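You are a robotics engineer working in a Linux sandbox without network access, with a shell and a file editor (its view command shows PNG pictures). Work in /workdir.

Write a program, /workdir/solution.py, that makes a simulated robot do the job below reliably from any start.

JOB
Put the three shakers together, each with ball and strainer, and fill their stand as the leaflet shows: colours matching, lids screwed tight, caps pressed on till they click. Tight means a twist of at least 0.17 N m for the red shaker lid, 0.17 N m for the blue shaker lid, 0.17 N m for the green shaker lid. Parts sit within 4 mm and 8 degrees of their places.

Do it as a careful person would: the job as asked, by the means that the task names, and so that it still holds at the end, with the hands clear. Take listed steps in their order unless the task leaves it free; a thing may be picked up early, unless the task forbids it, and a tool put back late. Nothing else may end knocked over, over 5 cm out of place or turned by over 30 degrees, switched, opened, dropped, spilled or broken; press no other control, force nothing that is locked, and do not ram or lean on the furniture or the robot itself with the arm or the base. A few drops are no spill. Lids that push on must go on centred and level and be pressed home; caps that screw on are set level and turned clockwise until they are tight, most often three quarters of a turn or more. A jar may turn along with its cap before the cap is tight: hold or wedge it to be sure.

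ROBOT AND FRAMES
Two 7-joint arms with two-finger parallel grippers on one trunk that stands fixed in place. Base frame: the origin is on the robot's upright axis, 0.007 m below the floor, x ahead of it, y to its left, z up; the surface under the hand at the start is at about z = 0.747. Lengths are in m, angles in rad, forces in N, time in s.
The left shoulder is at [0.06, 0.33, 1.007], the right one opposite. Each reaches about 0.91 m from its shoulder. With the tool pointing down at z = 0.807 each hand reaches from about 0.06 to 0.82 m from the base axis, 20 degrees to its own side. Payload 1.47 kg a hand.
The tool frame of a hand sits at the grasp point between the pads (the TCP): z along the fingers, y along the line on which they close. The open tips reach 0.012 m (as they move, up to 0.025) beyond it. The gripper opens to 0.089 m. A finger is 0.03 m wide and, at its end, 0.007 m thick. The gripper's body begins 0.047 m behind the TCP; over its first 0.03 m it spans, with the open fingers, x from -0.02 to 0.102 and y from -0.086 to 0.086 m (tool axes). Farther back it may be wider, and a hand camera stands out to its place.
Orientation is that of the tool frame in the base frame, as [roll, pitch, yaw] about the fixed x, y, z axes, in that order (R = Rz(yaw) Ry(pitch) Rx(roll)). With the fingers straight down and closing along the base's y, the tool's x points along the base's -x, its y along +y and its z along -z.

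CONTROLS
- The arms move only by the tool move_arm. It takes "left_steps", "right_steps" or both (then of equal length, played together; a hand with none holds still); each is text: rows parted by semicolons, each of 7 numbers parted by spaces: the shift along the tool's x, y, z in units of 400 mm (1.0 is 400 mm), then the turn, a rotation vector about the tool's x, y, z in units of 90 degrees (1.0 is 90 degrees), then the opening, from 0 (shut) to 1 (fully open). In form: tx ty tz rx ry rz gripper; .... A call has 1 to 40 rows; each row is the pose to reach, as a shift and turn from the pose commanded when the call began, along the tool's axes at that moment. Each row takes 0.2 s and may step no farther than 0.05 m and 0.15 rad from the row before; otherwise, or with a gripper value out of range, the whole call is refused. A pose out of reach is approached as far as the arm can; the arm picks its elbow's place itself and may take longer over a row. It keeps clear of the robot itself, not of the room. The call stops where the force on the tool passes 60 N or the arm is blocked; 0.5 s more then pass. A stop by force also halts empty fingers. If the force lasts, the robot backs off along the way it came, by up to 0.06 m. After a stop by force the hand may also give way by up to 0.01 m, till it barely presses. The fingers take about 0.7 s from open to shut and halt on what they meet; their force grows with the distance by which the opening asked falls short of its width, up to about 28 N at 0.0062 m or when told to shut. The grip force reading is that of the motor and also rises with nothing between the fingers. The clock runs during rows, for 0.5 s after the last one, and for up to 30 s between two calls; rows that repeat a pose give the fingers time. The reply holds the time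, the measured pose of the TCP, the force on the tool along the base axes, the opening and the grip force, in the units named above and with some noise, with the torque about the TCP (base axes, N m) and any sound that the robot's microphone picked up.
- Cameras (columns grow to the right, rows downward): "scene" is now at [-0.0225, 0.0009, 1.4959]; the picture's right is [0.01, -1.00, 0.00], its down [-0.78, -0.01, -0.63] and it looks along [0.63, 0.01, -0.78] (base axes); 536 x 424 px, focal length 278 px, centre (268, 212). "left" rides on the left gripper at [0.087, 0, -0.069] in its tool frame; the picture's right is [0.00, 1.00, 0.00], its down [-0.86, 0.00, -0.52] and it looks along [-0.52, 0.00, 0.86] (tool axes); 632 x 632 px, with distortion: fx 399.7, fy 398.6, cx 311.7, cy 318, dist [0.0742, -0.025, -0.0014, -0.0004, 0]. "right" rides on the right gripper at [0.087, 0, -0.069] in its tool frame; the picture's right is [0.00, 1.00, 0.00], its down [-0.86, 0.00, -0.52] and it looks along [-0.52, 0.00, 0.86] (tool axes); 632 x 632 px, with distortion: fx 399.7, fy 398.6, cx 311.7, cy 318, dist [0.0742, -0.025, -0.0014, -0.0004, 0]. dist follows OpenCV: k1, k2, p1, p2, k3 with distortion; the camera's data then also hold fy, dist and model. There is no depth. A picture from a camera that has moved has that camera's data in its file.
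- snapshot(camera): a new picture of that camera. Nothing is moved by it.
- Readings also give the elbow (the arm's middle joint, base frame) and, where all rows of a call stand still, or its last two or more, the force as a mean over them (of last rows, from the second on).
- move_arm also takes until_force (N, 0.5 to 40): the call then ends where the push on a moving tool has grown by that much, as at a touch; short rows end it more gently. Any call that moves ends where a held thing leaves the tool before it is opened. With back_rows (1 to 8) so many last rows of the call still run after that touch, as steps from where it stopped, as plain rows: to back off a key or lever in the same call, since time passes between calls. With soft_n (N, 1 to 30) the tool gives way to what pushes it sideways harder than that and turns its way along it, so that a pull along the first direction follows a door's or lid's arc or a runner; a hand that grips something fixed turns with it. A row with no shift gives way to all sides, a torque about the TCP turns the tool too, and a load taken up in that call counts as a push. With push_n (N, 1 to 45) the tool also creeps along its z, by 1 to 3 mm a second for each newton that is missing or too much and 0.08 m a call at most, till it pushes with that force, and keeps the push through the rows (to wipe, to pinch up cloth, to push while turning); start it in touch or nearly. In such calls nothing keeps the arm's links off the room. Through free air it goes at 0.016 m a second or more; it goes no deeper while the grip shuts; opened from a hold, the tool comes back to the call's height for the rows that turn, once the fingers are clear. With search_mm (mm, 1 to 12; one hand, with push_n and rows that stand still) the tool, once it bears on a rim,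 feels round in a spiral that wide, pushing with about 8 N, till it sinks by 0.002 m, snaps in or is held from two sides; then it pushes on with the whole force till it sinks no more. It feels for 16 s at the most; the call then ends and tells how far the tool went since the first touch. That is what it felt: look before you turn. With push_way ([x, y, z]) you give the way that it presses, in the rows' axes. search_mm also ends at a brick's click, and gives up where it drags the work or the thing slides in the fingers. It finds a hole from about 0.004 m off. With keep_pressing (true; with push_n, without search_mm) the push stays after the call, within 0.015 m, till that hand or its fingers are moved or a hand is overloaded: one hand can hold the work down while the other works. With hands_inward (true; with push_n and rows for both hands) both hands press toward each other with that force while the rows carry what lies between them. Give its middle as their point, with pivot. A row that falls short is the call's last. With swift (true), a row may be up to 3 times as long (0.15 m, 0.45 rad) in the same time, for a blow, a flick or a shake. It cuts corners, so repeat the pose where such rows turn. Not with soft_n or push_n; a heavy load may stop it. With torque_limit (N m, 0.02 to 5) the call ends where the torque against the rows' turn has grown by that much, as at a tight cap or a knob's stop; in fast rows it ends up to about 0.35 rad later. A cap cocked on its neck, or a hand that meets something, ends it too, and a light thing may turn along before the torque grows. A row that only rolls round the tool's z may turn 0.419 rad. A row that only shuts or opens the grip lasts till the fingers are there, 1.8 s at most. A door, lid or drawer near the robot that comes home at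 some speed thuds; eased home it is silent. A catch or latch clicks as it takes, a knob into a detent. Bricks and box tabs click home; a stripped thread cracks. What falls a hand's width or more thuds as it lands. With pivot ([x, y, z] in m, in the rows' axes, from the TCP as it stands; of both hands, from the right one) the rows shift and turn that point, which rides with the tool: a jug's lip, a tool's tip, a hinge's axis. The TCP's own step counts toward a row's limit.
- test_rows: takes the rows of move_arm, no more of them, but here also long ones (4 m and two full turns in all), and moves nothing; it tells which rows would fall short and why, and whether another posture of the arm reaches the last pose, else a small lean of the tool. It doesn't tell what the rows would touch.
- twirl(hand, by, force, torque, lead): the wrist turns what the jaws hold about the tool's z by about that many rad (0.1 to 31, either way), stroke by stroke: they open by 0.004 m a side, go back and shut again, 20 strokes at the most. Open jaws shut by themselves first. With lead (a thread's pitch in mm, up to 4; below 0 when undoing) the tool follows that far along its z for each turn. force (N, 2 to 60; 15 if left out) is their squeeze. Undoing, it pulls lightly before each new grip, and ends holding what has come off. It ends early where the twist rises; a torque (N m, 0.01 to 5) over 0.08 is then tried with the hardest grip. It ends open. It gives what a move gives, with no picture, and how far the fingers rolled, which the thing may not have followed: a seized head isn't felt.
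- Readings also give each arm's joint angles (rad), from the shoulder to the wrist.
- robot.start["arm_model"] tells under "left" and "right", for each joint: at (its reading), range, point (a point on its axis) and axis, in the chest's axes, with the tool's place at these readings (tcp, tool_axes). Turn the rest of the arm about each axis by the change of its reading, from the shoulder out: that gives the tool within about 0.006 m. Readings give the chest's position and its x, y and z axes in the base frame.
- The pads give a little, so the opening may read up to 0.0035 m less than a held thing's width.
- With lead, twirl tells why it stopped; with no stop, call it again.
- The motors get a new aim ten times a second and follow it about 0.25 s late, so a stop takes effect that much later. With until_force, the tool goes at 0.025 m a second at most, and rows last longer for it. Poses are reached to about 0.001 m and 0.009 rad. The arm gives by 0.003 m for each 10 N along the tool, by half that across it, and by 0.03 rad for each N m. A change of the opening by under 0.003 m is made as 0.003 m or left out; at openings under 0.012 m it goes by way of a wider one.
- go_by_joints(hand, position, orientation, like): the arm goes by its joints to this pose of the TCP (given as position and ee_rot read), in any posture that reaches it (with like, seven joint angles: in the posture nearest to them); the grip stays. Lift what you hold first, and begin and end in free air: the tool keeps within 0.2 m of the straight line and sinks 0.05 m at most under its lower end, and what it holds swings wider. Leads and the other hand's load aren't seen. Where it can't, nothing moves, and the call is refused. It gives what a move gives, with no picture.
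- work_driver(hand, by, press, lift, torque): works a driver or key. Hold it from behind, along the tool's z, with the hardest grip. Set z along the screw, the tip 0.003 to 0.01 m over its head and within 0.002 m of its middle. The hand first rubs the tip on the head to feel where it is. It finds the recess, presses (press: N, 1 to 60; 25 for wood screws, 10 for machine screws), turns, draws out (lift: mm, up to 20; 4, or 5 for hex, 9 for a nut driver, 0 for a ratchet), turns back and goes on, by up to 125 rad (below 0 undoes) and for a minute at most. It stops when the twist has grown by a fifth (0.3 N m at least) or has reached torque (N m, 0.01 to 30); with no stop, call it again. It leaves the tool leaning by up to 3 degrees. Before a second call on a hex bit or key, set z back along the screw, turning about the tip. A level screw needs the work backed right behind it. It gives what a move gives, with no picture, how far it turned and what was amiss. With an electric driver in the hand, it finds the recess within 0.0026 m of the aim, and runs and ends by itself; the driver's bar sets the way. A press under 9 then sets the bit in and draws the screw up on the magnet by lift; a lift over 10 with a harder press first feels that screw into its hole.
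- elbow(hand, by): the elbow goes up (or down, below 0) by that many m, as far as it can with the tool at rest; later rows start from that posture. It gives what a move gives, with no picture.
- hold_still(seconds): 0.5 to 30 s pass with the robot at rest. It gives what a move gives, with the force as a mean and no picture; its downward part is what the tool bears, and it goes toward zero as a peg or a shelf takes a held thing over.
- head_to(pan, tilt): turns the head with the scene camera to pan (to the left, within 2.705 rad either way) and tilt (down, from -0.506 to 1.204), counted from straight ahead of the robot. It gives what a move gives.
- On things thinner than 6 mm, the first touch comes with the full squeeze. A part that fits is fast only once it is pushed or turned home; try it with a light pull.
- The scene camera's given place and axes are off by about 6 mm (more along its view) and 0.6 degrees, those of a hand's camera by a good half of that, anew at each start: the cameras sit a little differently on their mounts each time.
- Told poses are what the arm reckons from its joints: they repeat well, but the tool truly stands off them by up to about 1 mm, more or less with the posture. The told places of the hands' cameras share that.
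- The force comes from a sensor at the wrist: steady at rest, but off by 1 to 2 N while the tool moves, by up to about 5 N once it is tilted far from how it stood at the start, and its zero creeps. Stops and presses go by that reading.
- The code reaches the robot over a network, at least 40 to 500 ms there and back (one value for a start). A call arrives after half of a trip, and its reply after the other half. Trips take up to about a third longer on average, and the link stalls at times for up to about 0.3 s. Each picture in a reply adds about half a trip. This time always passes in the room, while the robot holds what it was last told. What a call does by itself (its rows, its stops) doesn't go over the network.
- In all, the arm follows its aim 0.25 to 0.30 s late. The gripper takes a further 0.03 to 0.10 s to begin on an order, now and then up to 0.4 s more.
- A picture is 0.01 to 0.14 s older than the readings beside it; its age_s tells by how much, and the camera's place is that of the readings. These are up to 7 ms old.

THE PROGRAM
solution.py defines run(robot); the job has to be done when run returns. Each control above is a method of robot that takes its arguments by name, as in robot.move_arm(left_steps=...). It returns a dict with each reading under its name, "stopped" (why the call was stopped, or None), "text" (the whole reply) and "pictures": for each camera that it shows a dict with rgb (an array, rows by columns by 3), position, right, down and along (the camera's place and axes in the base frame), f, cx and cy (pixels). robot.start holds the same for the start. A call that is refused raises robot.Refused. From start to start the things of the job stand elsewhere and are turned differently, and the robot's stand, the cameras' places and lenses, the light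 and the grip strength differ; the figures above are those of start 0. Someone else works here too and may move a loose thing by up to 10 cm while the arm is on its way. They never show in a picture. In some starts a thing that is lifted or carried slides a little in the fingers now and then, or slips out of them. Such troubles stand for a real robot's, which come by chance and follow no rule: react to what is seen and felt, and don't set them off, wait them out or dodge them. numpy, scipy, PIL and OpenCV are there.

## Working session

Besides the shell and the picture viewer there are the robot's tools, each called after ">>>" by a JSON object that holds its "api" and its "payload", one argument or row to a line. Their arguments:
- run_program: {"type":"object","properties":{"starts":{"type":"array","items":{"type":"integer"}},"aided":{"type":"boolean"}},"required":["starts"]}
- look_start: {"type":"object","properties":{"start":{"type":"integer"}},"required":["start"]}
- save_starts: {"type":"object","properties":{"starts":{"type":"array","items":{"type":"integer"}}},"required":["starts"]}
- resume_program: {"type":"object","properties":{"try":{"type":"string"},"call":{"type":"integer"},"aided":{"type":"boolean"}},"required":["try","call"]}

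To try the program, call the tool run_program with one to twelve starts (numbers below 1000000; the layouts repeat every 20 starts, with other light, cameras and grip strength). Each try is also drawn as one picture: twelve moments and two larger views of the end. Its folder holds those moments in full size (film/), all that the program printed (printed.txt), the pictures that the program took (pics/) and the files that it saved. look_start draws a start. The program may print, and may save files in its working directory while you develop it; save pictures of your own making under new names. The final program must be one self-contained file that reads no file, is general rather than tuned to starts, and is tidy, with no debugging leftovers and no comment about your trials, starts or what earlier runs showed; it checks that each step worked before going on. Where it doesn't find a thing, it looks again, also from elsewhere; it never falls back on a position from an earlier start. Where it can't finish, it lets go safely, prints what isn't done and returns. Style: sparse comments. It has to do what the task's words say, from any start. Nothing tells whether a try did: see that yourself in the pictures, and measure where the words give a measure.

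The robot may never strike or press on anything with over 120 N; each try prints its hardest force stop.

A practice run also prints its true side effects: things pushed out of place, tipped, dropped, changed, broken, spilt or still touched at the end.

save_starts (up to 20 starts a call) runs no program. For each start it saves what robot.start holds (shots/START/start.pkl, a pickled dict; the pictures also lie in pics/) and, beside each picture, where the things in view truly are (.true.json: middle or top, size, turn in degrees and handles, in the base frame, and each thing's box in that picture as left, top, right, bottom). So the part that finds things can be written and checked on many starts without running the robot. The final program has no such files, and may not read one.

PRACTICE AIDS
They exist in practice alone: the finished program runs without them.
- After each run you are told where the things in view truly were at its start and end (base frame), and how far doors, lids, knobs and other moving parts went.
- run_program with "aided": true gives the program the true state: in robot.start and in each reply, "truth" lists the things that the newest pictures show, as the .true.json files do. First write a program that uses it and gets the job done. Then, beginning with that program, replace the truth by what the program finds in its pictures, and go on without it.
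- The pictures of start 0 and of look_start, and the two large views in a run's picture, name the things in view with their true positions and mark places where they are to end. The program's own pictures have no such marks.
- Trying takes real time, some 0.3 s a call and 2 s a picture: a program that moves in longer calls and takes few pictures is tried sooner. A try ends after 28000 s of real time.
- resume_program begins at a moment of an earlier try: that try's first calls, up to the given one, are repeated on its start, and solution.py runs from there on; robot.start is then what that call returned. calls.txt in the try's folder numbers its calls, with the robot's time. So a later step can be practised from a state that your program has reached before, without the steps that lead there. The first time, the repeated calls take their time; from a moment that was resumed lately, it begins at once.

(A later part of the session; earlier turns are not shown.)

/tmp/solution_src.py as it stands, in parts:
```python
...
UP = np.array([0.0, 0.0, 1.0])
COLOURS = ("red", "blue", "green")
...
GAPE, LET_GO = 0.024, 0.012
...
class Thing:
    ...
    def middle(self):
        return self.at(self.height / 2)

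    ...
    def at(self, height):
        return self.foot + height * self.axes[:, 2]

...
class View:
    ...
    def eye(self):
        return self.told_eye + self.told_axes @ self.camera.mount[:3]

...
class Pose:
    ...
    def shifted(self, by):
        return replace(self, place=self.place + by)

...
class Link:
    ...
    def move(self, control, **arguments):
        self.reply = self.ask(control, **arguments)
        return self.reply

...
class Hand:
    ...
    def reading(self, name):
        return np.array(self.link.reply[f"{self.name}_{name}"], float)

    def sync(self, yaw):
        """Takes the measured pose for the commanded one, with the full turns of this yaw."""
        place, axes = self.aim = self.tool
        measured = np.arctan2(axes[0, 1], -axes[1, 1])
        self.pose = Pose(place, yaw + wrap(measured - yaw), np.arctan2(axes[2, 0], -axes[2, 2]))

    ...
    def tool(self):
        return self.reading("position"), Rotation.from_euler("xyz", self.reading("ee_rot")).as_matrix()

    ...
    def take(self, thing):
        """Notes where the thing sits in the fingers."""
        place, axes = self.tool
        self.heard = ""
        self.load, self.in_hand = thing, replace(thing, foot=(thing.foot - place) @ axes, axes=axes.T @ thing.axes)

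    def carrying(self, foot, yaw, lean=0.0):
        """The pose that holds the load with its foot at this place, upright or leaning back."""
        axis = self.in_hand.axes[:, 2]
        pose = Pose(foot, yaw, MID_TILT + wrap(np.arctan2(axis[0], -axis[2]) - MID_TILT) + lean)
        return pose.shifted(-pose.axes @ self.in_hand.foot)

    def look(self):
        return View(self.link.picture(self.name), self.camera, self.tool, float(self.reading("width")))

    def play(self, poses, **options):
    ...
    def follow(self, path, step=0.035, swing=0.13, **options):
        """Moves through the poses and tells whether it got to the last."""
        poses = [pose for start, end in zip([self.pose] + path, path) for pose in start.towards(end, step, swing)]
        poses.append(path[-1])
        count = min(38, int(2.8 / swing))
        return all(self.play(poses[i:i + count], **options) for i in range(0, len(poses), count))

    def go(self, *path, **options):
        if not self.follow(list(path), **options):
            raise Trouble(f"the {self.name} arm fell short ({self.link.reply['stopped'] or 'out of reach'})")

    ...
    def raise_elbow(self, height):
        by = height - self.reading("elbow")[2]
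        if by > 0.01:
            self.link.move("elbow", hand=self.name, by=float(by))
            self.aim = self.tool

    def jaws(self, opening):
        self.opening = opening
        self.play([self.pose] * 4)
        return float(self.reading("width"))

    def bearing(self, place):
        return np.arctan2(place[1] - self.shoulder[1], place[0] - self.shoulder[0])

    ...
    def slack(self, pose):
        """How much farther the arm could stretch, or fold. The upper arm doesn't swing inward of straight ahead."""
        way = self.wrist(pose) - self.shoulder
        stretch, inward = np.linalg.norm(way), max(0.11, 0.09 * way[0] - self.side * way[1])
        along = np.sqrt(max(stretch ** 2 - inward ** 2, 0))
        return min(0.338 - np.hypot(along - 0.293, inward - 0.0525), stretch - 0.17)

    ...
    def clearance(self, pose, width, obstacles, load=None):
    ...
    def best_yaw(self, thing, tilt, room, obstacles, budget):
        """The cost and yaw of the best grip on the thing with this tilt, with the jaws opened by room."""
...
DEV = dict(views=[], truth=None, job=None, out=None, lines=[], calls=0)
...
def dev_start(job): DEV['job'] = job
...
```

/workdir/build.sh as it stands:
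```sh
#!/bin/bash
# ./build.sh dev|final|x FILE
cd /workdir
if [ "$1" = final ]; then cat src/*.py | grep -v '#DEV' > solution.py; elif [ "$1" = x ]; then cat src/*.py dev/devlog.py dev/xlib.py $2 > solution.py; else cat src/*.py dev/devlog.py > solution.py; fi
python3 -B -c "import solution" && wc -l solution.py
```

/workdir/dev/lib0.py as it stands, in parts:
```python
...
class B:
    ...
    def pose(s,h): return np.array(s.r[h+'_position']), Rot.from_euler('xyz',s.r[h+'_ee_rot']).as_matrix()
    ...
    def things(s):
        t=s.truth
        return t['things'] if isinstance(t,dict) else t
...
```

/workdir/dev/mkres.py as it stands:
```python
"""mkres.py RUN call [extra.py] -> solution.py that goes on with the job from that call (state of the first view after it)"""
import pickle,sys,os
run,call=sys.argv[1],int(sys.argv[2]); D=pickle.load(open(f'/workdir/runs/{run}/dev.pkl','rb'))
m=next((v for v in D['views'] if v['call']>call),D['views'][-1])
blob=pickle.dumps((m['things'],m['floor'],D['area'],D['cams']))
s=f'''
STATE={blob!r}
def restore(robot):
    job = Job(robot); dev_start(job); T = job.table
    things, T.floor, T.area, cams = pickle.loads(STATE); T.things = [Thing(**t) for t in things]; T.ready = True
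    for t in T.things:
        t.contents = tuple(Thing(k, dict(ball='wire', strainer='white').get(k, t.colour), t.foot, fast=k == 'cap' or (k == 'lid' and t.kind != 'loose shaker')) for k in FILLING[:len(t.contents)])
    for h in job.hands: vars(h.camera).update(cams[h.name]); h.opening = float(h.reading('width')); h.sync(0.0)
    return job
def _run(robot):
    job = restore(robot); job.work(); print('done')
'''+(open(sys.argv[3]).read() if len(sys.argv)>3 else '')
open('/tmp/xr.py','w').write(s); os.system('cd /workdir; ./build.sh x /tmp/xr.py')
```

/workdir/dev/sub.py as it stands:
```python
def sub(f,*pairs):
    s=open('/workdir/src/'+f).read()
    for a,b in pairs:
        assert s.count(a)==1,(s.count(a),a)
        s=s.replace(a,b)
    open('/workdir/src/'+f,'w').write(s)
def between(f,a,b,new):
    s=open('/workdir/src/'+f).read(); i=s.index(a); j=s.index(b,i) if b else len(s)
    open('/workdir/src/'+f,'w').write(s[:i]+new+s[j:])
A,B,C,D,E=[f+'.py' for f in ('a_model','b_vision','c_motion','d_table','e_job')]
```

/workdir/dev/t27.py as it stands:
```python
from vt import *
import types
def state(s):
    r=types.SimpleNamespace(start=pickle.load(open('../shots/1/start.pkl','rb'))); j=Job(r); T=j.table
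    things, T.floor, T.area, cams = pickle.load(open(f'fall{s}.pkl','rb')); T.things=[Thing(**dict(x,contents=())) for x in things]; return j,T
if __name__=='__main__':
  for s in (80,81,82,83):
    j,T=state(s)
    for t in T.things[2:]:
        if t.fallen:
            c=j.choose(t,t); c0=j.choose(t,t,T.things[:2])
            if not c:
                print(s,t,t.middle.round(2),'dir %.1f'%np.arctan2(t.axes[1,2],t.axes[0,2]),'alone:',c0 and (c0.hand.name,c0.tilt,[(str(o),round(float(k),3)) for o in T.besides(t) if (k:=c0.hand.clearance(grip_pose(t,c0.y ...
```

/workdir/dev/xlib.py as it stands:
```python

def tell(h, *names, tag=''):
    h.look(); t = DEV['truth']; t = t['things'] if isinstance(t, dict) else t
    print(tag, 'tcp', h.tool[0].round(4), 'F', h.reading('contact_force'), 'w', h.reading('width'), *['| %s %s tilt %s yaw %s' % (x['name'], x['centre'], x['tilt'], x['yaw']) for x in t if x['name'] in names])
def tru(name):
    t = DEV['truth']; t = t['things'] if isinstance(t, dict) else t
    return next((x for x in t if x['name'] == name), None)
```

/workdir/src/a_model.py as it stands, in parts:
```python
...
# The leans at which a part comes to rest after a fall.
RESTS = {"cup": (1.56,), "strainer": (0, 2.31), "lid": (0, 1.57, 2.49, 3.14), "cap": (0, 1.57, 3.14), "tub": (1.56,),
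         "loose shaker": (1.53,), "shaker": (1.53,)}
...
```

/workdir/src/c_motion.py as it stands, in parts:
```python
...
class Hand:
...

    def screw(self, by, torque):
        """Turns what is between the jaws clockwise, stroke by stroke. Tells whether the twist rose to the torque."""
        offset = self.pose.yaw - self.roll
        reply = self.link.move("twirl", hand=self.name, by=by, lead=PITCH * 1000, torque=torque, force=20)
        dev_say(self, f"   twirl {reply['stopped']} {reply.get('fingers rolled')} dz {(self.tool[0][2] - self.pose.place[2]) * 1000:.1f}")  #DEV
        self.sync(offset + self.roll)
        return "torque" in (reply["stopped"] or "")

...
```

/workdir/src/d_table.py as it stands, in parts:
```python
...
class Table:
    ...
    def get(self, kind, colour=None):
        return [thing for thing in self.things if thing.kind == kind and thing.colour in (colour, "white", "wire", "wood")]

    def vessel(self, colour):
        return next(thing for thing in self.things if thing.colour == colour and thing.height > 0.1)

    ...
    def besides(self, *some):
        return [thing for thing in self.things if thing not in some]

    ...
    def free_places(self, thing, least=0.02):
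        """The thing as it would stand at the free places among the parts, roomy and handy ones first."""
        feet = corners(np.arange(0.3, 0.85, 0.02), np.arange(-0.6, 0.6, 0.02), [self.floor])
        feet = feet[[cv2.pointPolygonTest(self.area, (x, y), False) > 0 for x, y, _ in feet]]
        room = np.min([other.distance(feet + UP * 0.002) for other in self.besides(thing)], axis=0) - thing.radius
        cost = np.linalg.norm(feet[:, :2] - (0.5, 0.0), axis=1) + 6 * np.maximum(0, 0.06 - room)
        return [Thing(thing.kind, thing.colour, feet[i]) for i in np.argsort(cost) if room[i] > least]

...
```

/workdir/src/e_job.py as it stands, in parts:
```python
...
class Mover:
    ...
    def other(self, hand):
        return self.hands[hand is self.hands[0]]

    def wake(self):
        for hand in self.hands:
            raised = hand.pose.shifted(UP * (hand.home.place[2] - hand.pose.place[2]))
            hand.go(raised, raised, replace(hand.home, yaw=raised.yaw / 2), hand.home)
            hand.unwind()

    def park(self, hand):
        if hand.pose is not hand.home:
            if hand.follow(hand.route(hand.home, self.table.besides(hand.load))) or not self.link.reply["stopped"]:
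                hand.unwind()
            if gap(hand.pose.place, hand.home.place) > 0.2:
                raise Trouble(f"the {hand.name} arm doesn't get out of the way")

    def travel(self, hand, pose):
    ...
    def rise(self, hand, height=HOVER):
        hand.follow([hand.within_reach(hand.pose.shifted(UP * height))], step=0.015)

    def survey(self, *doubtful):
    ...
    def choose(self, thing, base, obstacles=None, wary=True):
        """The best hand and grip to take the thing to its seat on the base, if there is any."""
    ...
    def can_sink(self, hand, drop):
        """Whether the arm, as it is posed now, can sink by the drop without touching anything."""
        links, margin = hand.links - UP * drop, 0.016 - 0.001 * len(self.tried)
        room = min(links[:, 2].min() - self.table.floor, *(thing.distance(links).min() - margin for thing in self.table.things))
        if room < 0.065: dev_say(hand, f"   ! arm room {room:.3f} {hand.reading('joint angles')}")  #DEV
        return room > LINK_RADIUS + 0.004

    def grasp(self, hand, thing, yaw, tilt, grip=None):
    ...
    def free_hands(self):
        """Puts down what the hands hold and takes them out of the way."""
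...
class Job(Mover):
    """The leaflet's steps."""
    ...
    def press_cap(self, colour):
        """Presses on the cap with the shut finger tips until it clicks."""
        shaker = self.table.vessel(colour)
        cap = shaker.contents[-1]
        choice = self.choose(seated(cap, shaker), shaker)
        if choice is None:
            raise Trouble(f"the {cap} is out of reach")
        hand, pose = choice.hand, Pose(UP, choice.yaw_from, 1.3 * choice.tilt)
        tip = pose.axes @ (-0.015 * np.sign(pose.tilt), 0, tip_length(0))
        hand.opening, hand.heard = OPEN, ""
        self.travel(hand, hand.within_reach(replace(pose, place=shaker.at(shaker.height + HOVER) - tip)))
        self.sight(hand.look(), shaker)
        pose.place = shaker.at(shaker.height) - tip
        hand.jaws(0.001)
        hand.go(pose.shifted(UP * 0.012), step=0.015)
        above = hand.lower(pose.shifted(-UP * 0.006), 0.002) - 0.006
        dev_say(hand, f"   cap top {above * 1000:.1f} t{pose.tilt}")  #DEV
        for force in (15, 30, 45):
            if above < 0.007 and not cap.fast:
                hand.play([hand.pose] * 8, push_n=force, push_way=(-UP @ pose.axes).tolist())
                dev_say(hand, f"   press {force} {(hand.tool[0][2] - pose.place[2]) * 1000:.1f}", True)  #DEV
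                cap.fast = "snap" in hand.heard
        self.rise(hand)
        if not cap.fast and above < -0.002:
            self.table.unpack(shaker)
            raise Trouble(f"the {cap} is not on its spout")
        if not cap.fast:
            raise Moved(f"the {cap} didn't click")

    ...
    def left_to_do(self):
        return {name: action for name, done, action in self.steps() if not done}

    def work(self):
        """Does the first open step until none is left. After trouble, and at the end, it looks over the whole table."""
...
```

>>> {"api": "resume_program", "payload": {
  "try": "034_start107",
  "call": 239,
  "aided": true
}}

```text
start 107: the program ran to its end; ended at 519 s after 22 calls; force stops 0; side effects: sk cup red is still touched; picture: runs/037_start107/film.png
truly, at the start (base frame, m): shaker stand middle [0.734, 0.118, 0.758], turned -87.0 degrees; red shaker cup middle [0.637, 0.041, 0.82], turned -172.0 degrees; whisk ball middle [0.571, 0.362, 0.759], turned 85.0 degrees; strainer middle [0.628, 0.149, 0.753], turned 110.0 degrees; blue shaker cup middle [0.655, 0.349, 0.82], turned -176.0 degrees; whisk ball middle [0.5, 0.242, 0.759], turned 100.0 degrees; strainer middle [0.529, 0.108, 0.753], turned -7.0 degrees; green shaker cup middle [0.647, 0.46, 0.82], turned 152.0 degrees; whisk ball middle [0.495, 0.346, 0.759], turned 90.0 degrees; strainer middle [0.484, -0.026, 0.753], turned -73.0 degrees; whey tub middle [0.616, -0.038, 0.784], turned 15.0 degrees; red shaker lid middle [0.645, -0.252, 0.763], turned -153.0 degrees; red spout cap middle [0.477, 0.043, 0.751], turned -80.0 degrees; blue shaker lid middle [0.588, -0.131, 0.763], turned 15.0 degrees; blue spout cap middle [0.444, -0.208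, 0.751], turned 94.0 degrees; green shaker lid middle [0.73, -0.138, 0.763], turned -109.0 degrees
truly, at the end (base frame, m): shaker stand middle [0.734, 0.118, 0.758], turned -87.0 degrees; red shaker cup middle [0.499, -0.018, 0.82], turned 178.0 degrees; whisk ball middle [0.501, -0.019, 0.764], turned 38.0 degrees; strainer middle [0.499, -0.018, 0.895], turned -179.0 degrees; blue shaker cup middle [0.733, 0.164, 0.828], turned 166.0 degrees; whisk ball middle [0.739, 0.075, 0.772], turned 96.0 degrees; strainer middle [0.733, 0.165, 0.903], turned 3.0 degrees; green shaker cup middle [0.737, 0.072, 0.828], turned 85.0 degrees; whisk ball middle [0.731, 0.162, 0.771], turned 73.0 degrees; strainer middle [0.738, 0.072, 0.903], turned -54.0 degrees; whey tub middle [0.616, -0.038, 0.784], turned 15.0 degrees; red shaker lid middle [0.498, -0.019, 0.905], turned 52.0 degrees; red spout cap middle [0.477, 0.043, 0.751], turned -80.0 degrees; blue shaker lid middle [0.588, -0.131, 0.763], turned 15.0 degrees; blue spout cap middle [0.444, -0.208, 0.751], turned 94.0 degrees; green shaker lid middle [0.73, -0.138, 0.763], turned -109.0 degrees
q7 -1.328 [('cup', 177.0, 0.82), ('lid', 43.0, 0.905)]
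0 -0.678 -0.22 
1 -0.666 -0.27 [('cup', 177.0, 0.82), ('lid', 44.0, 0.905)]
2 -0.654 -0.18 
3 -0.642 -0.05 
4 -0.63 -0.11 [('cup', 177.0, 0.82), ('lid', 47.0, 0.905)]
5 -0.618 -0.03 
6 -0.606 -0.16 
7 -0.594 -0.17 [('cup', 178.0, 0.82), ('lid', 49.0, 0.905)]
8 -0.582 -0.25 
9 -0.57 -0.24 
10 -0.558 -0.27 [('cup', 178.0, 0.82), ('lid', 50.0, 0.905)]
11 -0.546 -0.26 
12 -0.534 -0.25 
13 -0.522 -0.23 [('cup', 178.0, 0.82), ('lid', 53.0, 0.905)]
```

```bash
cd /workdir/dev && cat > x7.py <<'E'
def _run(robot):
    job = restore(robot)
    holder = max(job.hands, key=lambda h: h.pose.tilt); hand = job.other(holder); holder.opening = 0
    hand.sync(hand.roll + hand.bearing(hand.pose.place))
    def yaws():
        hand.look(); t = DEV['truth']; t = t['things'] if isinstance(t, dict) else t
        return [(x['yaw']) for x in t if x['name'] in ('red shaker lid', 'red shaker cup')]
    def tq(): 
        r = [hand.link.move('hold_still', seconds=0.5) for _ in range(2)]
        return [x[hand.name + '_torque'][2] for x in r]
    print('open', tq(), yaws())
    for lim, way in ((0.17, 1), (0.22, 1), (0.28, 1), (0.4, -1), (0.8, -1), (0.17, 1), (0.28, 1), (0.36, 1), (.5, 1)):
        hand.jaws(0); t0 = tq(); y0 = hand.pose.yaw
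        hand.play([replace(hand.pose, yaw=y0 + way * 0.005 * i) for i in range(1, 36)], torque_limit=lim)
        print(lim * way, 'shut', t0, 'turned %.3f' % (hand.pose.yaw - y0), str(hand.link.reply['stopped'])[:60], hand.reading('torque')[2], tq(), end=' ')
        hand.jaws(0.07); print(yaws())
    hand.jaws(0)
    for i in range(8):
        y0 = hand.pose.yaw; hand.play([replace(hand.pose, yaw=y0 + 0.03 * i) for i in range(1, 6)]); print(hand.reading('torque')[2], end=' ')
    hand.jaws(0.07); print(yaws())
print = _print
E
python3 mkres.py 034_start107 239 x7.py
```

```text
1755 solution.py
```

>>> {"api": "resume_program", "payload": {
  "try": "034_start107",
  "call": 239,
  "aided": true
}}

```text
start 107: the program ran to its end; ended at 631 s after 86 calls; force stops 0; side effects: sk cup red is still touched; picture: runs/038_start107/film.png
truly, at the start (base frame, m): shaker stand middle [0.734, 0.118, 0.758], turned -87.0 degrees; red shaker cup middle [0.637, 0.041, 0.82], turned -172.0 degrees; whisk ball middle [0.571, 0.362, 0.759], turned 85.0 degrees; strainer middle [0.628, 0.149, 0.753], turned 110.0 degrees; blue shaker cup middle [0.655, 0.349, 0.82], turned -176.0 degrees; whisk ball middle [0.5, 0.242, 0.759], turned 100.0 degrees; strainer middle [0.529, 0.108, 0.753], turned -7.0 degrees; green shaker cup middle [0.647, 0.46, 0.82], turned 152.0 degrees; whisk ball middle [0.495, 0.346, 0.759], turned 90.0 degrees; strainer middle [0.484, -0.026, 0.753], turned -73.0 degrees; whey tub middle [0.616, -0.038, 0.784], turned 15.0 degrees; red shaker lid middle [0.645, -0.252, 0.763], turned -153.0 degrees; red spout cap middle [0.477, 0.043, 0.751], turned -80.0 degrees; blue shaker lid middle [0.588, -0.131, 0.763], turned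 15.0 degrees; blue spout cap middle [0.444, -0.208, 0.751], turned 94.0 degrees; green shaker lid middle [0.73, -0.138, 0.763], turned -109.0 degrees
truly, at the end (base frame, m): shaker stand middle [0.734, 0.118, 0.758], turned -87.0 degrees; red shaker cup middle [0.498, -0.019, 0.82], turned 174.0 degrees; blue shaker cup middle [0.733, 0.164, 0.828], turned 166.0 degrees; strainer middle [0.733, 0.165, 0.903], turned 3.0 degrees; green shaker cup middle [0.737, 0.072, 0.828], turned 85.0 degrees; strainer middle [0.738, 0.072, 0.903], turned -54.0 degrees; whey tub middle [0.616, -0.038, 0.784], turned 15.0 degrees; red shaker lid middle [0.498, -0.019, 0.906], turned 139.0 degrees; blue shaker lid middle [0.588, -0.131, 0.763], turned 15.0 degrees; blue spout cap middle [0.444, -0.208, 0.751], turned 94.0 degrees; green shaker lid middle [0.73, -0.138, 0.763], turned -109.0 degrees; green spout cap middle [0.535, -0.283, 0.751], turned -161.0 degrees; leaflet middle [0.919, -0.089, 0.875], turned -85.0 degrees
open [0.0, 0.0] [176.0, 43.0]
0.17 shut [0.0, 0.0] turned 0.008 stopped in row 3 (right hand): the torque grew by the amount -0.02 [-0.02, -0.02] [177.0, 44.0]
0.22 shut [0.0, 0.0] turned 0.008 stopped in row 5 (right hand): the torque grew by the amount -0.03 [-0.01, -0.01] [177.0, 44.0]
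0.28 shut [0.01, 0.01] turned 0.175 None -0.23 [-0.22, -0.2] [177.0, 53.0]
-0.4 shut [0.0, 0.0] turned -0.175 None 0.29 [0.18, 0.21] [177.0, 44.0]
-0.8 shut [0.0, 0.0] turned -0.036 stopped in row 14 (right hand): the torque grew by the amoun 0.06 [0.02, 0.02] [175.0, 42.0]
0.17 shut [0.0, 0.0] turned 0.007 stopped in row 4 (right hand): the torque grew by the amount -0.02 [-0.03, -0.02] [176.0, 42.0]
0.28 shut [0.0, -0.01] turned 0.175 None -0.23 [-0.2, -0.22] [176.0, 52.0]
0.36 shut [0.01, 0.01] turned 0.175 None -0.13 [-0.13, -0.12] [176.0, 61.0]
0.5 shut [0.01, 0.01] turned 0.175 None -0.03 [-0.03, -0.03] [176.0, 71.0]
-0.03 0.0 0.01 -0.02 -0.01 -0.01 -0.01 -0.01 [174.0, 139.0]
```

```bash
cd /workdir; grep -h -A2 "   twirl" runs/0{24,33,34}_*/log.txt | grep "twirl\|lid at" | sed 's/the twist at the wrist rose to the torque asked for/T/; s/|.*//' | paste - - | awk '{printf "%s %s/%s; ", $2,$3,$8}'; echo; grep -h "press \|cap top" runs/034_*/log.txt | cut -c1-70 | paste -s | fold -w 2000 | head -1
```

```text
T 9.303/142.8; T 9.18/142.5; T 9.477/142.7; T 9.215/141.2; T 9.39/142.9; T 9.407/143.1; T 9.39/142.9; T 9.495/143.6; T 9.39/142.6; T 9.338/142.4; T 9.18/142.2; T 9.18/142.4; T 9.564/142.2; T 9.599/142.5; T 9.32/143.0; T 9.233/143.7; T 9.233/143.6; T 9.495/143.4; T 9.477/142.6; T 9.39/141.8; T 9.32/142.2; T 9.495/142.3; T 9.442/141.3; T 9.32/141.7; T 9.425/141.5; T 9.18/142.4; T 9.18/142.5; T 9.18/142.5; T 9.338/142.3; T 9.163/141.9; T 9.146/141.9; T 9.355/142.6; T 9.425/142.4; T 9.46/142.9; T 9.355/141.9; T 9.355/142.3; T 9.564/142.3; T 9.547/142.4; T 9.547/142.7; T 9.163/142.7; T 9.338/142.5; T 9.163/141.6; T 9.46/142.8; T 9.46/143.5; T 9.338/142.8; T 9.233/142.6; T 9.076/142.6; T 9.268/142.7; T 9.32/143.2; T 9.32/143.1; T 9.32/142.7; T 9.442/141.1; T 9.442/141.4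; T 9.512/141.0; 
   cap top 2.5 t0.52 |#480 1149s	   press 15 1.5 |#481 1151s F[-0.0, 1.0, 16.0] T[0.08, 0.11, -0.04]	   press 30 0.4 |#482 1154s F[-1.0, 1.0, 30.0] T[0.12, 0.09, -0.03] sn	   cap top 3.4 t0.52 |#508 1204s	   press 15 2.7 |#509 1206s F[-0.0, -0.0, 15.0] T[-0.05, 0.15, 0.01]	   press 30 1.7 |#510 1209s F[-2.0, -1.0, 30.0] T[-0.03, 0.09, -0.01] 	   cap top 3.3 t0.26 |#533 1250s	   press 15 2.9 |#534 1253s F[-1.0, -1.0, 15.0] T[-0.03, 0.27, 0.03]	   press 30 2.8 |#535 1255s F[-2.0, -1.0, 30.0] T[-0.1, 0.37, 0.03]	   press 45 2.9 |#536 1258s F[0.0, -0.0, 3.0] T[0.05, 0.16, 0.04] snap	   cap top 1.8 t0.26 |#633 1391s	   press 15 0.6 |#634 1393s F[-2.0, 0.0, 15.0] T[-0.01, 0.18, 0.01] sn	   cap top 2.5 t0.52 |#662 1451s	   press 15 1.1 |#663 1454s F[-2.0, 1.0, 15.0] T[0.0, 0.04, 0.02] snap	   cap top 2.9 t0.78 |#689 1509s	   press 15 1.2 |#690 1511s F[-2.0, 1.0, 15.0] T[-0.03, -0.04, 0.06] s	   cap top 2.7 t0.26 |#439 965s	   press 15 1.9 |#440 968s F[-2.0, 0.0, 15.0] T[-0.04, 0.13, 0.0]	   press 30 0.9 |#441 970s F[-3.0, 1.0, 30.0] T[0.0, 0.29, -0.01] snap	   cap top 3.7 t0.26 |#464 1009s	   press 15 2.8 |#465 1011s F[-2.0, 0.0, 15.0] T[0.0, 0.12, -0.01]	   press 30 1.5 |#466 1014s F[-3.0, 1.0, 30.0] T[0.04, 0.28, -0.01] sn	   cap top 3.5 t0.52 |#508 1090s	   press 15 2.8 |#509 1092s F[-1.0, 0.0, 14.0] T[-0.04, 0.04, -0.01]	   press 30 1.7 |#510 1094s F[-2.0, 1.0, 30.0] T[-0.03, 0.01, 0.0] sna	   cap top 1.9 t0.26 |#513 1259s	   press 15 0.6 |#514 1261s F[-1.0, 0.0, 15.0] T[0.11, 0.21, 0.03] sna	   cap top 2.3 t0.52 |#541 1324s	   press 15 0.7 |#542 1327s F[-0.0, 1.0, 15.0] T[0.13, 0.17, 0.0] snap	   cap top 3.2 t0.26 |#565 1375s	   press 15 1.5 |#566 1378s F[-3.0, -3.0, 15.0] T[0.27, -0.07, 0.08] s	   cap top 2.2 t0.26 |#447 1088s	   press 15 2.0 |#448 1090s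 F[-2.0, -0.0, 15.0] T[0.16, 0.11, 0.01]	   press 30 1.6 |#449 1093s F[-3.0, 0.0, 30.0] T
```

```bash
cd /workdir/dev && cat x3.py; cat > t34.py <<'E'
from t27 import *
for s in (80,81,82,83):
    j,T=state(s)
    print(s,[(str(t),t.middle.round(2)[:2].tolist(),round(float(t.lean),2),(c:=j.choose(t,t)) and (c.hand.name,c.tilt)) for t in T.things[2:] if t.fallen])
E
OMP_NUM_THREADS=1 python3 t34.py
```

```text
def _run(robot):
    j = Job(robot); dev_start(j); T = j.table
    t = robot.start['time_s']; s = min({80: 623, 81: 645, 82: 823, 83: 600}.items(), key=lambda kv: abs(kv[1] - t))[0]
    things, T.floor, T.area, cams = pickle.loads(FALL[s]); T.things = [Thing(**dict(x, contents=())) for x in things if (s, x['kind'], x['colour']) != (82, 'cap', 'red')]
    for h in j.hands: vars(h.camera).update(cams[h.name])
    j.wake()
    steps = j.steps
    j.steps = lambda: [x for x in steps() if 'upright' in x[0] and (s, x[0][:-8]) not in ((83, 'green cup'), (80, 'red cap'), (80, 'red cup'), (80, 'green lid'))]
    try: j.work()
    except Trouble as e: print('STOP', e)
80 [('red cup', [0.54, 0.17], 1.54, None), ('blue lid', [0.6, -0.42], 2.47, ('right', -0.25)), ('green lid', [0.67, -0.28], 3.12, ('right', -0.25)), ('red cap', [0.88, -0.66], 1.64, None), ('blue cap', [0.58, -0.14], 3.14, ('right', -0.25)), ('green cap', [0.54, -0.37], 1.63, ('right', 0.0)), ('tub', [0.47, -0.27], 1.54, ('right', -0.25))]
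81 [('blue cup', [0.7, 0.47], 1.55, ('left', -0.25)), ('blue lid', [0.49, -0.08], 2.49, ('right', -0.25)), ('green lid', [0.69, -0.1], 2.49, ('right', 0.6)), ('blue cap', [0.53, -0.01], 1.59, ('left', -0.25)), ('tub', [0.45, 0.31], 1.54, ('left', -0.25))]
82 [('green cup', [0.58, 0.26], 1.55, None), ('red lid', [0.71, -0.3], 3.13, ('right', -0.25)), ('green lid', [0.61, -0.2], 2.49, ('right', -0.25)), ('green cap', [0.5, -0.08], 1.59, ('right', -0.25)), ('tub', [0.53, -0.32], 1.55, ('right', -0.25))]
83 [('green cup', [0.65, 0.21], 1.72, None), ('green lid', [0.57, -0.28], 3.13, ('right', -0.25)), ('red cap', [0.49, -0.03], 3.13, ('right', -0.25)), ('blue cap', [0.51, -0.44], 3.09, ('right', -0.25)), ('tub', [0.47, 0.09], 1.55, None), ('strainer', [0.59, 0.17], 2.37, None)]
```

```bash
cd /workdir && cat > dev/x8.py <<'E'
def _run(robot):
    job = Job(robot); dev_start(job); job.wake(); job.survey(); T = job.table
    while 'strainer' not in (name := next(iter(job.left_to_do()))):
        try: job.left_to_do()[name]()
        except Trouble as t: print(t); job.free_hands(); job.survey()
    ss = T.get('strainer')
    for s in ss[:2]:
        try:
            hand, tilt, yaw = next((h, t, y) for t in (-0.25, 0, 0.2) for h in job.hands if (y := h.best_yaw(s, t, GAPE, T.besides(s), 5)[1]) is not None)
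            job.grasp(hand, s, yaw, tilt); hand.take(s); job.rise(hand, 0.2)
            for p in T.free_places(s):
                pose = hand.carrying(p.at(0.17), -hand.side * 1.2, 1.95 - tilt)
                if hand.slack(pose) > 0.02 and hand.clearance(pose, .04, T.besides(s)) > 0.02: break
            job.travel(hand, pose.shifted(UP * .08)); hand.raise_elbow(T.floor + .4)
            for i in range(3):
                if job.can_sink(hand, 0.04): hand.go(hand.pose.shifted(-UP * .03))
            hand.load = None; hand.jaws(0.075); job.rise(hand, .1); s.foot = p.foot; s.axes = np.eye(3); job.park(hand)
        except (Trouble, StopIteration) as t: print('x', t); job.free_hands()
    job.survey(*ss)
    print([(s.middle.round(3), round(s.lean, 2)) for s in ss])
    steps = job.steps
    job.steps = lambda: [x for x in steps() if 'upright' in x[0]]
    try: job.work()
    except Trouble as e: print('STOP', e)
E
./build.sh x dev/x8.py
```

```text
1747 solution.py
```

>>> {"api": "run_program", "payload": {
  "starts": [0,2,6],
  "aided": true
}}

```text
start 0: the program ran to its end; ended at 707 s after 321 calls; force stops 0; side effects: none; picture: runs/039_start0/film.png
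truly, at the start (base frame, m): shaker stand middle [0.689, 0.073, 0.763], turned -86.0 degrees; red shaker cup middle [0.552, 0.211, 0.825], turned -177.0 degrees; whisk ball middle [0.418, 0.064, 0.764], turned -177.0 degrees; strainer middle [0.722, 0.318, 0.758], turned -22.0 degrees; blue shaker cup middle [0.818, 0.325, 0.825], turned -105.0 degrees; whisk ball middle [0.575, 0.378, 0.764], turned -67.0 degrees; strainer middle [0.532, 0.041, 0.758], turned 55.0 degrees; green shaker cup middle [0.473, 0.303, 0.825], turned 118.0 degrees; whisk ball middle [0.582, 0.312, 0.764], turned -44.0 degrees; strainer middle [0.435, -0.085, 0.758], turned 115.0 degrees; whey tub middle [0.444, -0.249, 0.789], turned 81.0 degrees; red shaker lid middle [0.713, -0.326, 0.768], turned -92.0 degrees; red spout cap middle [0.614, -0.29, 0.756], turned 102.0 degrees; blue shaker lid middle [0.618, -0.374, 0.768], turned -117.0 degrees; blue spout cap middle [0.593, -0.075, 0.756], turned 61.0 degrees; green shaker lid middle [0.686, -0.223, 0.768], turned -121.0 degrees
truly, at the end (base frame, m): shaker stand middle [0.689, 0.073, 0.763], turned -86.0 degrees; red shaker cup middle [0.679, 0.208, 0.833], turned 153.0 degrees; strainer middle [0.722, 0.318, 0.758], turned -22.0 degrees; blue shaker cup middle [0.686, 0.118, 0.833], turned -123.0 degrees; whisk ball middle [0.682, 0.207, 0.777], turned -31.0 degrees; strainer middle [0.531, 0.038, 0.758], turned 64.0 degrees; green shaker cup middle [0.693, 0.028, 0.833], turned 86.0 degrees; strainer middle [0.467, -0.039, 0.758], turned 129.0 degrees; whey tub middle [0.444, -0.249, 0.789], turned 81.0 degrees; red shaker lid middle [0.713, -0.326, 0.768], turned -92.0 degrees; red spout cap middle [0.614, -0.29, 0.756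], turned 102.0 degrees; blue shaker lid middle [0.618, -0.374, 0.768], turned -117.0 degrees; blue spout cap middle [0.593, -0.075, 0.756], turned 61.0 degrees; green shaker lid middle [0.686, -0.223, 0.768], turned -121.0 degrees; green spout cap middle [0.576, -0.202, 0.756], turned 104.0 degrees; address label middle [0.493, 0.652, 0.822], turned -87.0 degrees
x the strainer slipped out of the fingers
x the strainer slipped out of the fingers
[(array([ 0.477, -0.157,  0.76 ]), np.float64(2.36)), (array([0.723, 0.317, 0.758]), np.float64(0.0)), (array([ 0.467, -0.04 ,  0.758]), np.float64(0.0))]

start 2: the program ran to its end; ended at 495 s after 216 calls; force stops 0; side effects: none; picture: runs/039_start2/film.png
truly, at the start (base frame, m): shaker stand middle [0.703, 0.083, 0.764], turned -90.0 degrees; red shaker cup middle [0.522, 0.328, 0.826], turned -76.0 degrees; whisk ball middle [0.561, 0.257, 0.765], turned 176.0 degrees; blue shaker cup middle [0.851, 0.171, 0.826], turned -158.0 degrees; whisk ball middle [0.509, 0.406, 0.765], turned 119.0 degrees; strainer middle [0.577, 0.008, 0.759], turned -115.0 degrees; green shaker cup middle [0.615, 0.331, 0.826], turned 16.0 degrees; whisk ball middle [0.829, 0.302, 0.765], turned 18.0 degrees; strainer middle [0.469, -0.048, 0.759], turned -99.0 degrees; whey tub middle [0.516, -0.28, 0.79], turned -105.0 degrees; red shaker lid middle [0.707, -0.282, 0.769], turned 35.0 degrees; red spout cap middle [0.437, -0.218, 0.757], turned -110.0 degrees; blue shaker lid middle [0.568, 0.119, 0.769], turned -10.0 degrees; blue spout cap middle [0.581, -0.156, 0.757], turned 36.0 degrees; green shaker lid middle [0.704, -0.171, 0.769], turned -153.0 degrees; green spout cap middle [0.522, -0.209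, 0.757], turned 135.0 degrees
truly, at the end (base frame, m): shaker stand middle [0.703, 0.083, 0.764], turned -90.0 degrees; red shaker cup middle [0.702, 0.219, 0.834], turned -121.0 degrees; strainer middle [0.701, 0.385, 0.759], turned 158.0 degrees; blue shaker cup middle [0.702, 0.128, 0.834], turned -164.0 degrees; whisk ball middle [0.703, 0.219, 0.777], turned 86.0 degrees; strainer middle [0.558, 0.027, 0.759], turned 145.0 degrees; green shaker cup middle [0.703, 0.037, 0.834], turned -33.0 degrees; strainer middle [0.529, -0.012, 0.759], turned 154.0 degrees; whey tub middle [0.516, -0.28, 0.79], turned -105.0 degrees; red shaker lid middle [0.707, -0.282, 0.769], turned 35.0 degrees; red spout cap middle [0.437, -0.218, 0.757], turned -110.0 degrees; blue shaker lid middle [0.568, 0.119, 0.769], turned -10.0 degrees; blue spout cap middle [0.581, -0.156, 0.757], turned 36.0 degrees; green shaker lid middle [0.704, -0.171, 0.769], turned -153.0 degrees; green spout cap middle [0.522, -0.209, 0.757], turned 135.0 degrees; cable sheave middle [0.514, -0.64, 0.757], turned -90.0 degrees
x the strainer slipped out of the fingers
x the strainer slipped out of the fingers
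[(array([ 0.53 , -0.012,  0.759]), np.float64(0.0)), (array([0.558, 0.026, 0.759]), np.float64(0.0)), (array([0.701, 0.385, 0.759]), np.float64(0.0))]

start 6: the program ran to its end; ended at 880 s after 387 calls; force stops 0; side effects: none; picture: runs/039_start6/film.png
truly, at the start (base frame, m): shaker stand middle [0.708, 0.04, 0.747], turned -88.0 degrees; red shaker cup middle [0.554, 0.255, 0.808], turned 16.0 degrees; whisk ball middle [0.618, 0.437, 0.748], turned -3.0 degrees; strainer middle [0.39, 0.286, 0.741], turned 55.0 degrees; blue shaker cup middle [0.55, 0.176, 0.808], turned -86.0 degrees; whisk ball middle [0.517, 0.371, 0.748], turned -106.0 degrees; strainer middle [0.777, 0.266, 0.741], turned 91.0 degrees; green shaker cup middle [0.646, 0.345, 0.808], turned 78.0 degrees; whisk ball middle [0.856, 0.204, 0.748], turned -70.0 degrees; strainer middle [0.527, 0.062, 0.741], turned -13.0 degrees; whey tub middle [0.562, -0.141, 0.773], turned 90.0 degrees; red shaker lid middle [0.684, -0.372, 0.752], turned -174.0 degrees; red spout cap middle [0.598, 0.041, 0.74], turned 71.0 degrees; blue shaker lid middle [0.479, -0.104, 0.752], turned -178.0 degrees; blue spout cap middle [0.593, -0.318, 0.74], turned -33.0 degrees; green shaker lid middle [0.505, -0.318, 0.752], turned 59.0 degrees
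truly, at the end (base frame, m): shaker stand middle [0.708, 0.04, 0.747], turned -88.0 degrees; red shaker cup middle [0.702, 0.175, 0.816], turned 71.0 degrees; strainer middle [0.39, 0.286, 0.741], turned 55.0 degrees; blue shaker cup middle [0.707, 0.085, 0.816], turned -113.0 degrees; strainer middle [0.59, 0.212, 0.741], turned -20.0 degrees; green shaker cup middle [0.71, -0.006, 0.816], turned 49.0 degrees; strainer middle [0.497, 0.078, 0.741], turned -110.0 degrees; whey tub middle [0.562, -0.141, 0.773], turned 90.0 degrees; red shaker lid middle [0.684, -0.372, 0.752], turned -174.0 degrees; red spout cap middle [0.598, 0.041, 0.74], turned 71.0 degrees; blue shaker lid middle [0.479, -0.104, 0.752], turned -178.0 degrees; blue spout cap middle [0.593, -0.318, 0.74], turned -33.0 degrees; green shaker lid middle [0.505, -0.318, 0.752], turned 59.0 degrees; green spout cap middle [0.475, -0.011, 0.74], turned -70.0 degrees; address label middle [0.514, 0.639, 0.806], turned -87.0 degrees; label feeder middle [0.54, 0.64, 0.768], turned -87.0 degrees
x the strainer slipped out of the fingers
x the strainer slipped out of the fingers
[(array([0.59 , 0.212, 0.741]), np.float64(0.0)), (array([0.389, 0.286, 0.741]), np.float64(0.0)), (array([0.547, 0.119, 0.744]), np.float64(2.56))]
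```

```bash
cd /workdir && for s in 0 6; do sed -n '/^>> #[0-9]* \[(/,$p' runs/039_start$s/log.txt | cut -c1-170; done
```

```text
>> #213 [(array([ 0.477, -0.157,  0.76 ]), np.float64(2.36)), (array([0.723, 0.317, 0.758]), np.float64(0.0)), (array([ 0.467, -0.04 ,  0.758]), np.float64(0.0))]
stand up strainer [ 0.477 -0.157  0.76 ] lean 2.36 right t0.0 y-1.0 |#213 442s
   #216 seen strainer d(-0.6 0.6 -0.0) lean135.0 q0.64 err(0.4 -0.2 1.9) tt136
   #218 seen strainer d(0.9 -0.3 -0.0) lean135.0 q0.71 err(1.0 -0.7 1.9) tt136
   #220 seen strainer d(0.9 -0.0 -0.0) lean135.0 q0.88 err(1.0 -0.4 1.9) tt135
   aside [0.54 0.04] y0.1 t1.06 lean -1.30 above 0.8 |#225 491s
   #275 found strainer 303.60 [0.531 0.037 0.759] l0.02 y0.9 | 54.90 [0.532 0.042 0.746] l2.38 y1.4
cpu 58
>> #216 [(array([0.59 , 0.212, 0.741]), np.float64(0.0)), (array([0.389, 0.286, 0.741]), np.float64(0.0)), (array([0.547, 0.119, 0.744]), np.float64(2.56))]
stand up strainer [0.547 0.119 0.744] lean 2.56 left t-0.25 y0.8 |#216 459s thud
   #219 seen strainer d(-1.5 -1.7 -0.0) lean146.4 q0.52
   #221 seen strainer d(-2.8 -2.0 -0.0) lean146.4 q0.61
   #224 seen strainer d(-0.5 -1.4 -0.0) lean146.4 q0.70 err(0.1 -2.0 2.9) tt179
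   aside [0.5  0.08] y-0.5 t1.06 lean -1.25 above -5.3 |#229 511s
   #279 found strainer 325.90 [0.513 0.058 0.742] l2.35 y0.9 | -15.00 [0.511 0.058 0.743] l0.04 y-0.6
stand up strainer [0.513 0.058 0.742] lean 2.35 left t-0.25 y0.9 |#279 620s
   #282 seen strainer d(0.1 -0.3 -0.0) lean134.9 q0.99 err(-0.1 -0.2 -0.2) tt136
   #284 seen strainer d(-1.1 0.8 -0.0) lean134.9 q0.55 err(-0.7 0.2 -0.2) tt136
   #286 seen strainer d(-0.2 -1.7 -0.0) lean134.9 q0.66 err(-0.4 -0.8 -0.2) tt136
   aside [0.5  0.08] y-0.5 t1.06 lean -1.05 above -1.2 |#291 662s
   #341 found strainer 313.00 [0.497 0.077 0.741] l0.04 y1.1 | 39.40 [0.494 0.076 0.736] l2.52 y-2.6
cpu 71
```

```bash
cd /workdir/dev && cat > e43.py <<'E'
from sub import *
sub(A,('"strainer": (0, 2.31)','"strainer": (0, 2.35, 3.14)'))
sub(E,('''        for force in (15, 30, 45):
            if above < 0.007 and not cap.fast:
                hand.play([hand.pose] * 8, push_n=force, push_way=(-UP @ pose.axes).tolist())
''','''        for force in (15, 30, 45, 51):
            if above < 0.007 and not cap.fast:
                hand.press(force)
'''))
sub(C,('''    def screw(self, by, torque):''','''    def press(self, force):
        """Presses straight down. Beyond the hardest steady push, it creeps on from there."""
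        self.play([self.pose] * 8, push_n=min(force, 45), push_way=(-UP @ self.pose.axes).tolist())
        if force > 45:
            self.follow([self.pose.shifted(-UP * 0.005)], step=0.0004, until_force=force - 45)

    def screw(self, by, torque):'''))
E
python3 e43.py; cat > x9.py <<'E'
def _run(robot):
    job = restore(robot)
    for c in COLOURS:
        job.table.vessel(c).contents[-1].fast = False
        try: job.press_cap(c)
        except Trouble as t: print(t)
    print('\n'.join(l for l in DEV['lines'] if 'press' in l or '!' in l or 'top' in l))
E
python3 mkres.py 034_start107 575 x9.py
```

```text
1747 solution.py
```

>>> {"api": "resume_program", "payload": {
  "try": "034_start107",
  "call": 575
}}

```text
start 107: the program ran to its end; ended at 1306 s after 38 calls; force stops 0; side effects: none; picture: runs/040_start107/film.png
truly, at the start (base frame, m): shaker stand middle [0.734, 0.118, 0.758], turned -87.0 degrees; red shaker cup middle [0.637, 0.041, 0.82], turned -172.0 degrees; whisk ball middle [0.571, 0.362, 0.759], turned 85.0 degrees; strainer middle [0.628, 0.149, 0.753], turned 110.0 degrees; blue shaker cup middle [0.655, 0.349, 0.82], turned -176.0 degrees; whisk ball middle [0.5, 0.242, 0.759], turned 100.0 degrees; strainer middle [0.529, 0.108, 0.753], turned -7.0 degrees; green shaker cup middle [0.647, 0.46, 0.82], turned 152.0 degrees; whisk ball middle [0.495, 0.346, 0.759], turned 90.0 degrees; strainer middle [0.484, -0.026, 0.753], turned -73.0 degrees; whey tub middle [0.616, -0.038, 0.784], turned 15.0 degrees; red shaker lid middle [0.645, -0.252, 0.763], turned -153.0 degrees; red spout cap middle [0.477, 0.043, 0.751], turned -80.0 degrees; blue shaker lid middle [0.588, -0.131, 0.763], turned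 15.0 degrees; blue spout cap middle [0.444, -0.208, 0.751], turned 94.0 degrees; green shaker lid middle [0.73, -0.138, 0.763], turned -109.0 degrees
truly, at the end (base frame, m): shaker stand middle [0.735, 0.118, 0.758], turned -87.0 degrees; red shaker cup middle [0.728, 0.253, 0.828], turned 162.0 degrees; blue shaker cup middle [0.732, 0.163, 0.828], turned 164.0 degrees; green shaker cup middle [0.736, 0.073, 0.828], turned 69.0 degrees; whey tub middle [0.741, -0.017, 0.792], turned 23.0 degrees; red shaker lid middle [0.728, 0.253, 0.913], turned 29.0 degrees; blue shaker lid middle [0.732, 0.163, 0.913], turned -60.0 degrees; blue spout cap middle [0.732, 0.163, 0.929], turned 147.0 degrees; green shaker lid middle [0.736, 0.074, 0.913], turned 58.0 degrees; green spout cap middle [0.736, 0.074, 0.929], turned -114.0 degrees; leaflet middle [0.919, -0.089, 0.875], turned -85.0 degrees
the red cap didn't click
the blue cap didn't click
the green cap didn't click
   cap top 1.9 t0.26 |#8 1243s
   press 15 1.3 |#9 1245s F[-1.0, 0.0, 15.0] T[-0.02, 0.14, 0.01]
   press 30 1.2 |#10 1247s F[-3.0, -0.0, 30.0] T[-0.05, 0.3, 0.01]
   ! #11 ['stopped in row 8 (left hand): the arm was blocked; the commanded pose is now the measured one']
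   press 45 2.1 |#11 1250s F[-1.0, -0.0, 5.0] T[-0.06, -0.01, 0.02]
   ! #12 ['stopped in row 8 (left hand): the arm was blocked; the commanded pose is now the measured one']
   press 51 3.0 |#13 1256s F[-1.0, 0.0, 9.0] T[-0.11, -0.01, -0.02]
   cap top 2.5 t0.26 |#20 1267s
   press 15 2.0 |#21 1269s F[-2.0, 1.0, 15.0] T[-0.04, 0.09, 0.0]
   press 30 1.9 |#22 1272s F[-4.0, 1.0, 30.0] T[0.0, 0.22, 0.01]
   ! #23 ['stopped in row 8 (left hand): the arm was blocked; the commanded pose is now the measured one']
   press 45 3.0 |#23 1274s F[-1.0, 0.0, 4.0] T[-0.08, 0.01, 0.0]
   ! #24 ['stopped in row 8 (left hand): the arm was blocked; the commanded pose is now the measured one']
   press 51 4.0 |#25 1280s F[-1.0, 0.0, 9.0] T[-0.05, 0.0, 0.0]
   cap top 2.5 t0.52 |#32 1291s
   press 15 2.0 |#33 1293s F[-2.0, 0.0, 15.0] T[-0.07, -0.02, 0.0]
   press 30 1.6 |#34 1296s F[-3.0, 1.0, 30.0] T[-0.09, -0.01, 0.0]
   ! #35 ['stopped in row 8 (left hand): the arm was blocked; the commanded pose is now the measured one']
   press 45 2.8 |#35 1298s F[-1.0, 0.0, 3.0] T[-0.11, -0.06, -0.01]
   ! #36 ['stopped in row 8 (left hand): the arm was blocked; the commanded pose is now the measured one']
   press 51 3.1 |#37 1304s F[-0.0, -0.0, 8.0] T[-0.09, -0.07, 0.01]
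```

```bash
cd /workdir/dev && grep -h -B1 "press 45" ../runs/0{24,33,34}_*/log.txt | grep -v "^--\|press 30" | cut -c1-90; cat > x9.py <<'E'
def _run(robot):
    job = restore(robot)
    def say(h, tag): print(tag, h.reading('contact_force'), '%.1f' % (1000 * (h.tool[0][2] - .96)), str(h.link.reply['stopped'])[-90:-45])
    def p1(h, force):
        if force == 15:
            for f in (30, 34, 38, 41, 43, 45):
                h.play([h.pose] * 8, push_n=f, push_way=(-UP @ h.pose.axes).tolist()); say(h, f'push {f}')
    def p2(h, force):
        if force == 15:
            for i in range(9):
                h.aim = h.tool; h.sync(h.pose.yaw); h.play([h.pose.shifted(-UP * .002)] * 3); say(h, f'row {i}')
                if h.link.reply['stopped']: break
    def p3(h, force):
        if force == 15:
            for f in (30, 10, 5, 5):
                h.sync(h.pose.yaw); h.follow([h.pose.shifted(-UP * .03)], step=.001, until_force=f); say(h, f'until {f}')
    for c, p in zip(COLOURS, (p1, p2, p3)):
        Hand.press = p
        job.table.vessel(c).contents[-1].fast = False
        with suppress(Trouble): job.press_cap(c)
E
python3 mkres.py 034_start107 575 x9.py
```

```text
   ! #517 ['heard: snap', 'stopped in row 8 (left hand): the arm was blocked; the commande
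   press 45 2.0 |#517 1151s F[-2.0, 0.0, 4.0] T[-0.03, -0.11, -0.02] snap
   ! #547 ['heard: snap', 'stopped in row 8 (left hand): the arm was blocked; the commande
   press 45 1.9 |#547 1215s F[-3.0, 1.0, 4.0] T[-0.02, -0.18, 0.03] snap
   ! #574 ['heard: snap', 'stopped in row 8 (right hand): the arm was blocked; the command
   press 45 2.5 |#574 1265s F[0.0, -0.0, 4.0] T[-0.02, 0.21, -0.02] snap
   ! #459 ['heard: snap', 'stopped in row 8 (left hand): the arm was blocked; the commande
   press 45 1.7 |#459 1034s F[0.0, -1.0, 3.0] T[0.08, 0.13, 0.03] snap
   ! #489 ['heard: snap', 'stopped in row 8 (left hand): the arm was blocked; the commande
   press 45 1.4 |#489 1100s F[0.0, -1.0, 3.0] T[0.13, 0.12, 0.07] snap
   ! #515 ['heard: snap', 'stopped in row 8 (right hand): the arm was blocked; the command
   press 45 1.7 |#515 1154s F[-0.0, -1.0, 4.0] T[0.07, 0.08, 0.07] snap
   ! #520 ['heard: snap', 'stopped in row 8 (left hand): the arm was blocked; the commande
   press 45 0.7 |#520 1135s F[-0.0, -0.0, 3.0] T[0.05, 0.03, 0.03] snap
   ! #568 ['heard: snap']
   press 45 0.9 |#568 1219s F[-8.0, -3.0, 45.0] T[-0.09, 0.66, 0.0] snap
   ! #507 ['heard: snap', 'stopped in row 8 (right hand): the arm was blocked; the command
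   press 45 1.8 |#507 1248s F[1.0, -1.0, 4.0] T[0.11, 0.33, 0.08] snap
   ! #556 ['heard: snap', 'stopped in row 8 (left hand): the arm was blocked; the commande
   press 45 0.9 |#556 1339s F[-1.0, 1.0, 4.0] T[-0.11, 0.05, -0.07] snap
   ! #536 ['heard: snap', 'stopped in row 8 (right hand): the arm was blocked; the command
   press 45 2.9 |#536 1258s F[0.0, -0.0, 3.0] T[0.05, 0.16, 0.04] snap
   ! #450 ['heard: snap', 'stopped in row 8 (left hand): the arm was blocked; the commande
   press 45 1.9 |#450 1096s F[-1.0, -1.0, 3.0] T[0.17, 0.03, 0.02] snap
   ! #495 ['heard: snap', 'stopped in row 8 (left hand): the arm was blocked; the commande
   press 45 2.1 |#495 1194s F[-1.0, -1.0, 2.0] T[0.18, -0.04, 0.07] snap
   ! #519 ['heard: snap', 'stopped in row 8 (left hand): the arm was blocked; the commande
   press 45 1.9 |#519 1241s F[-1.0, -1.0, 2.0] T[0.15, -0.09, 0.12] snap
1760 solution.py
```

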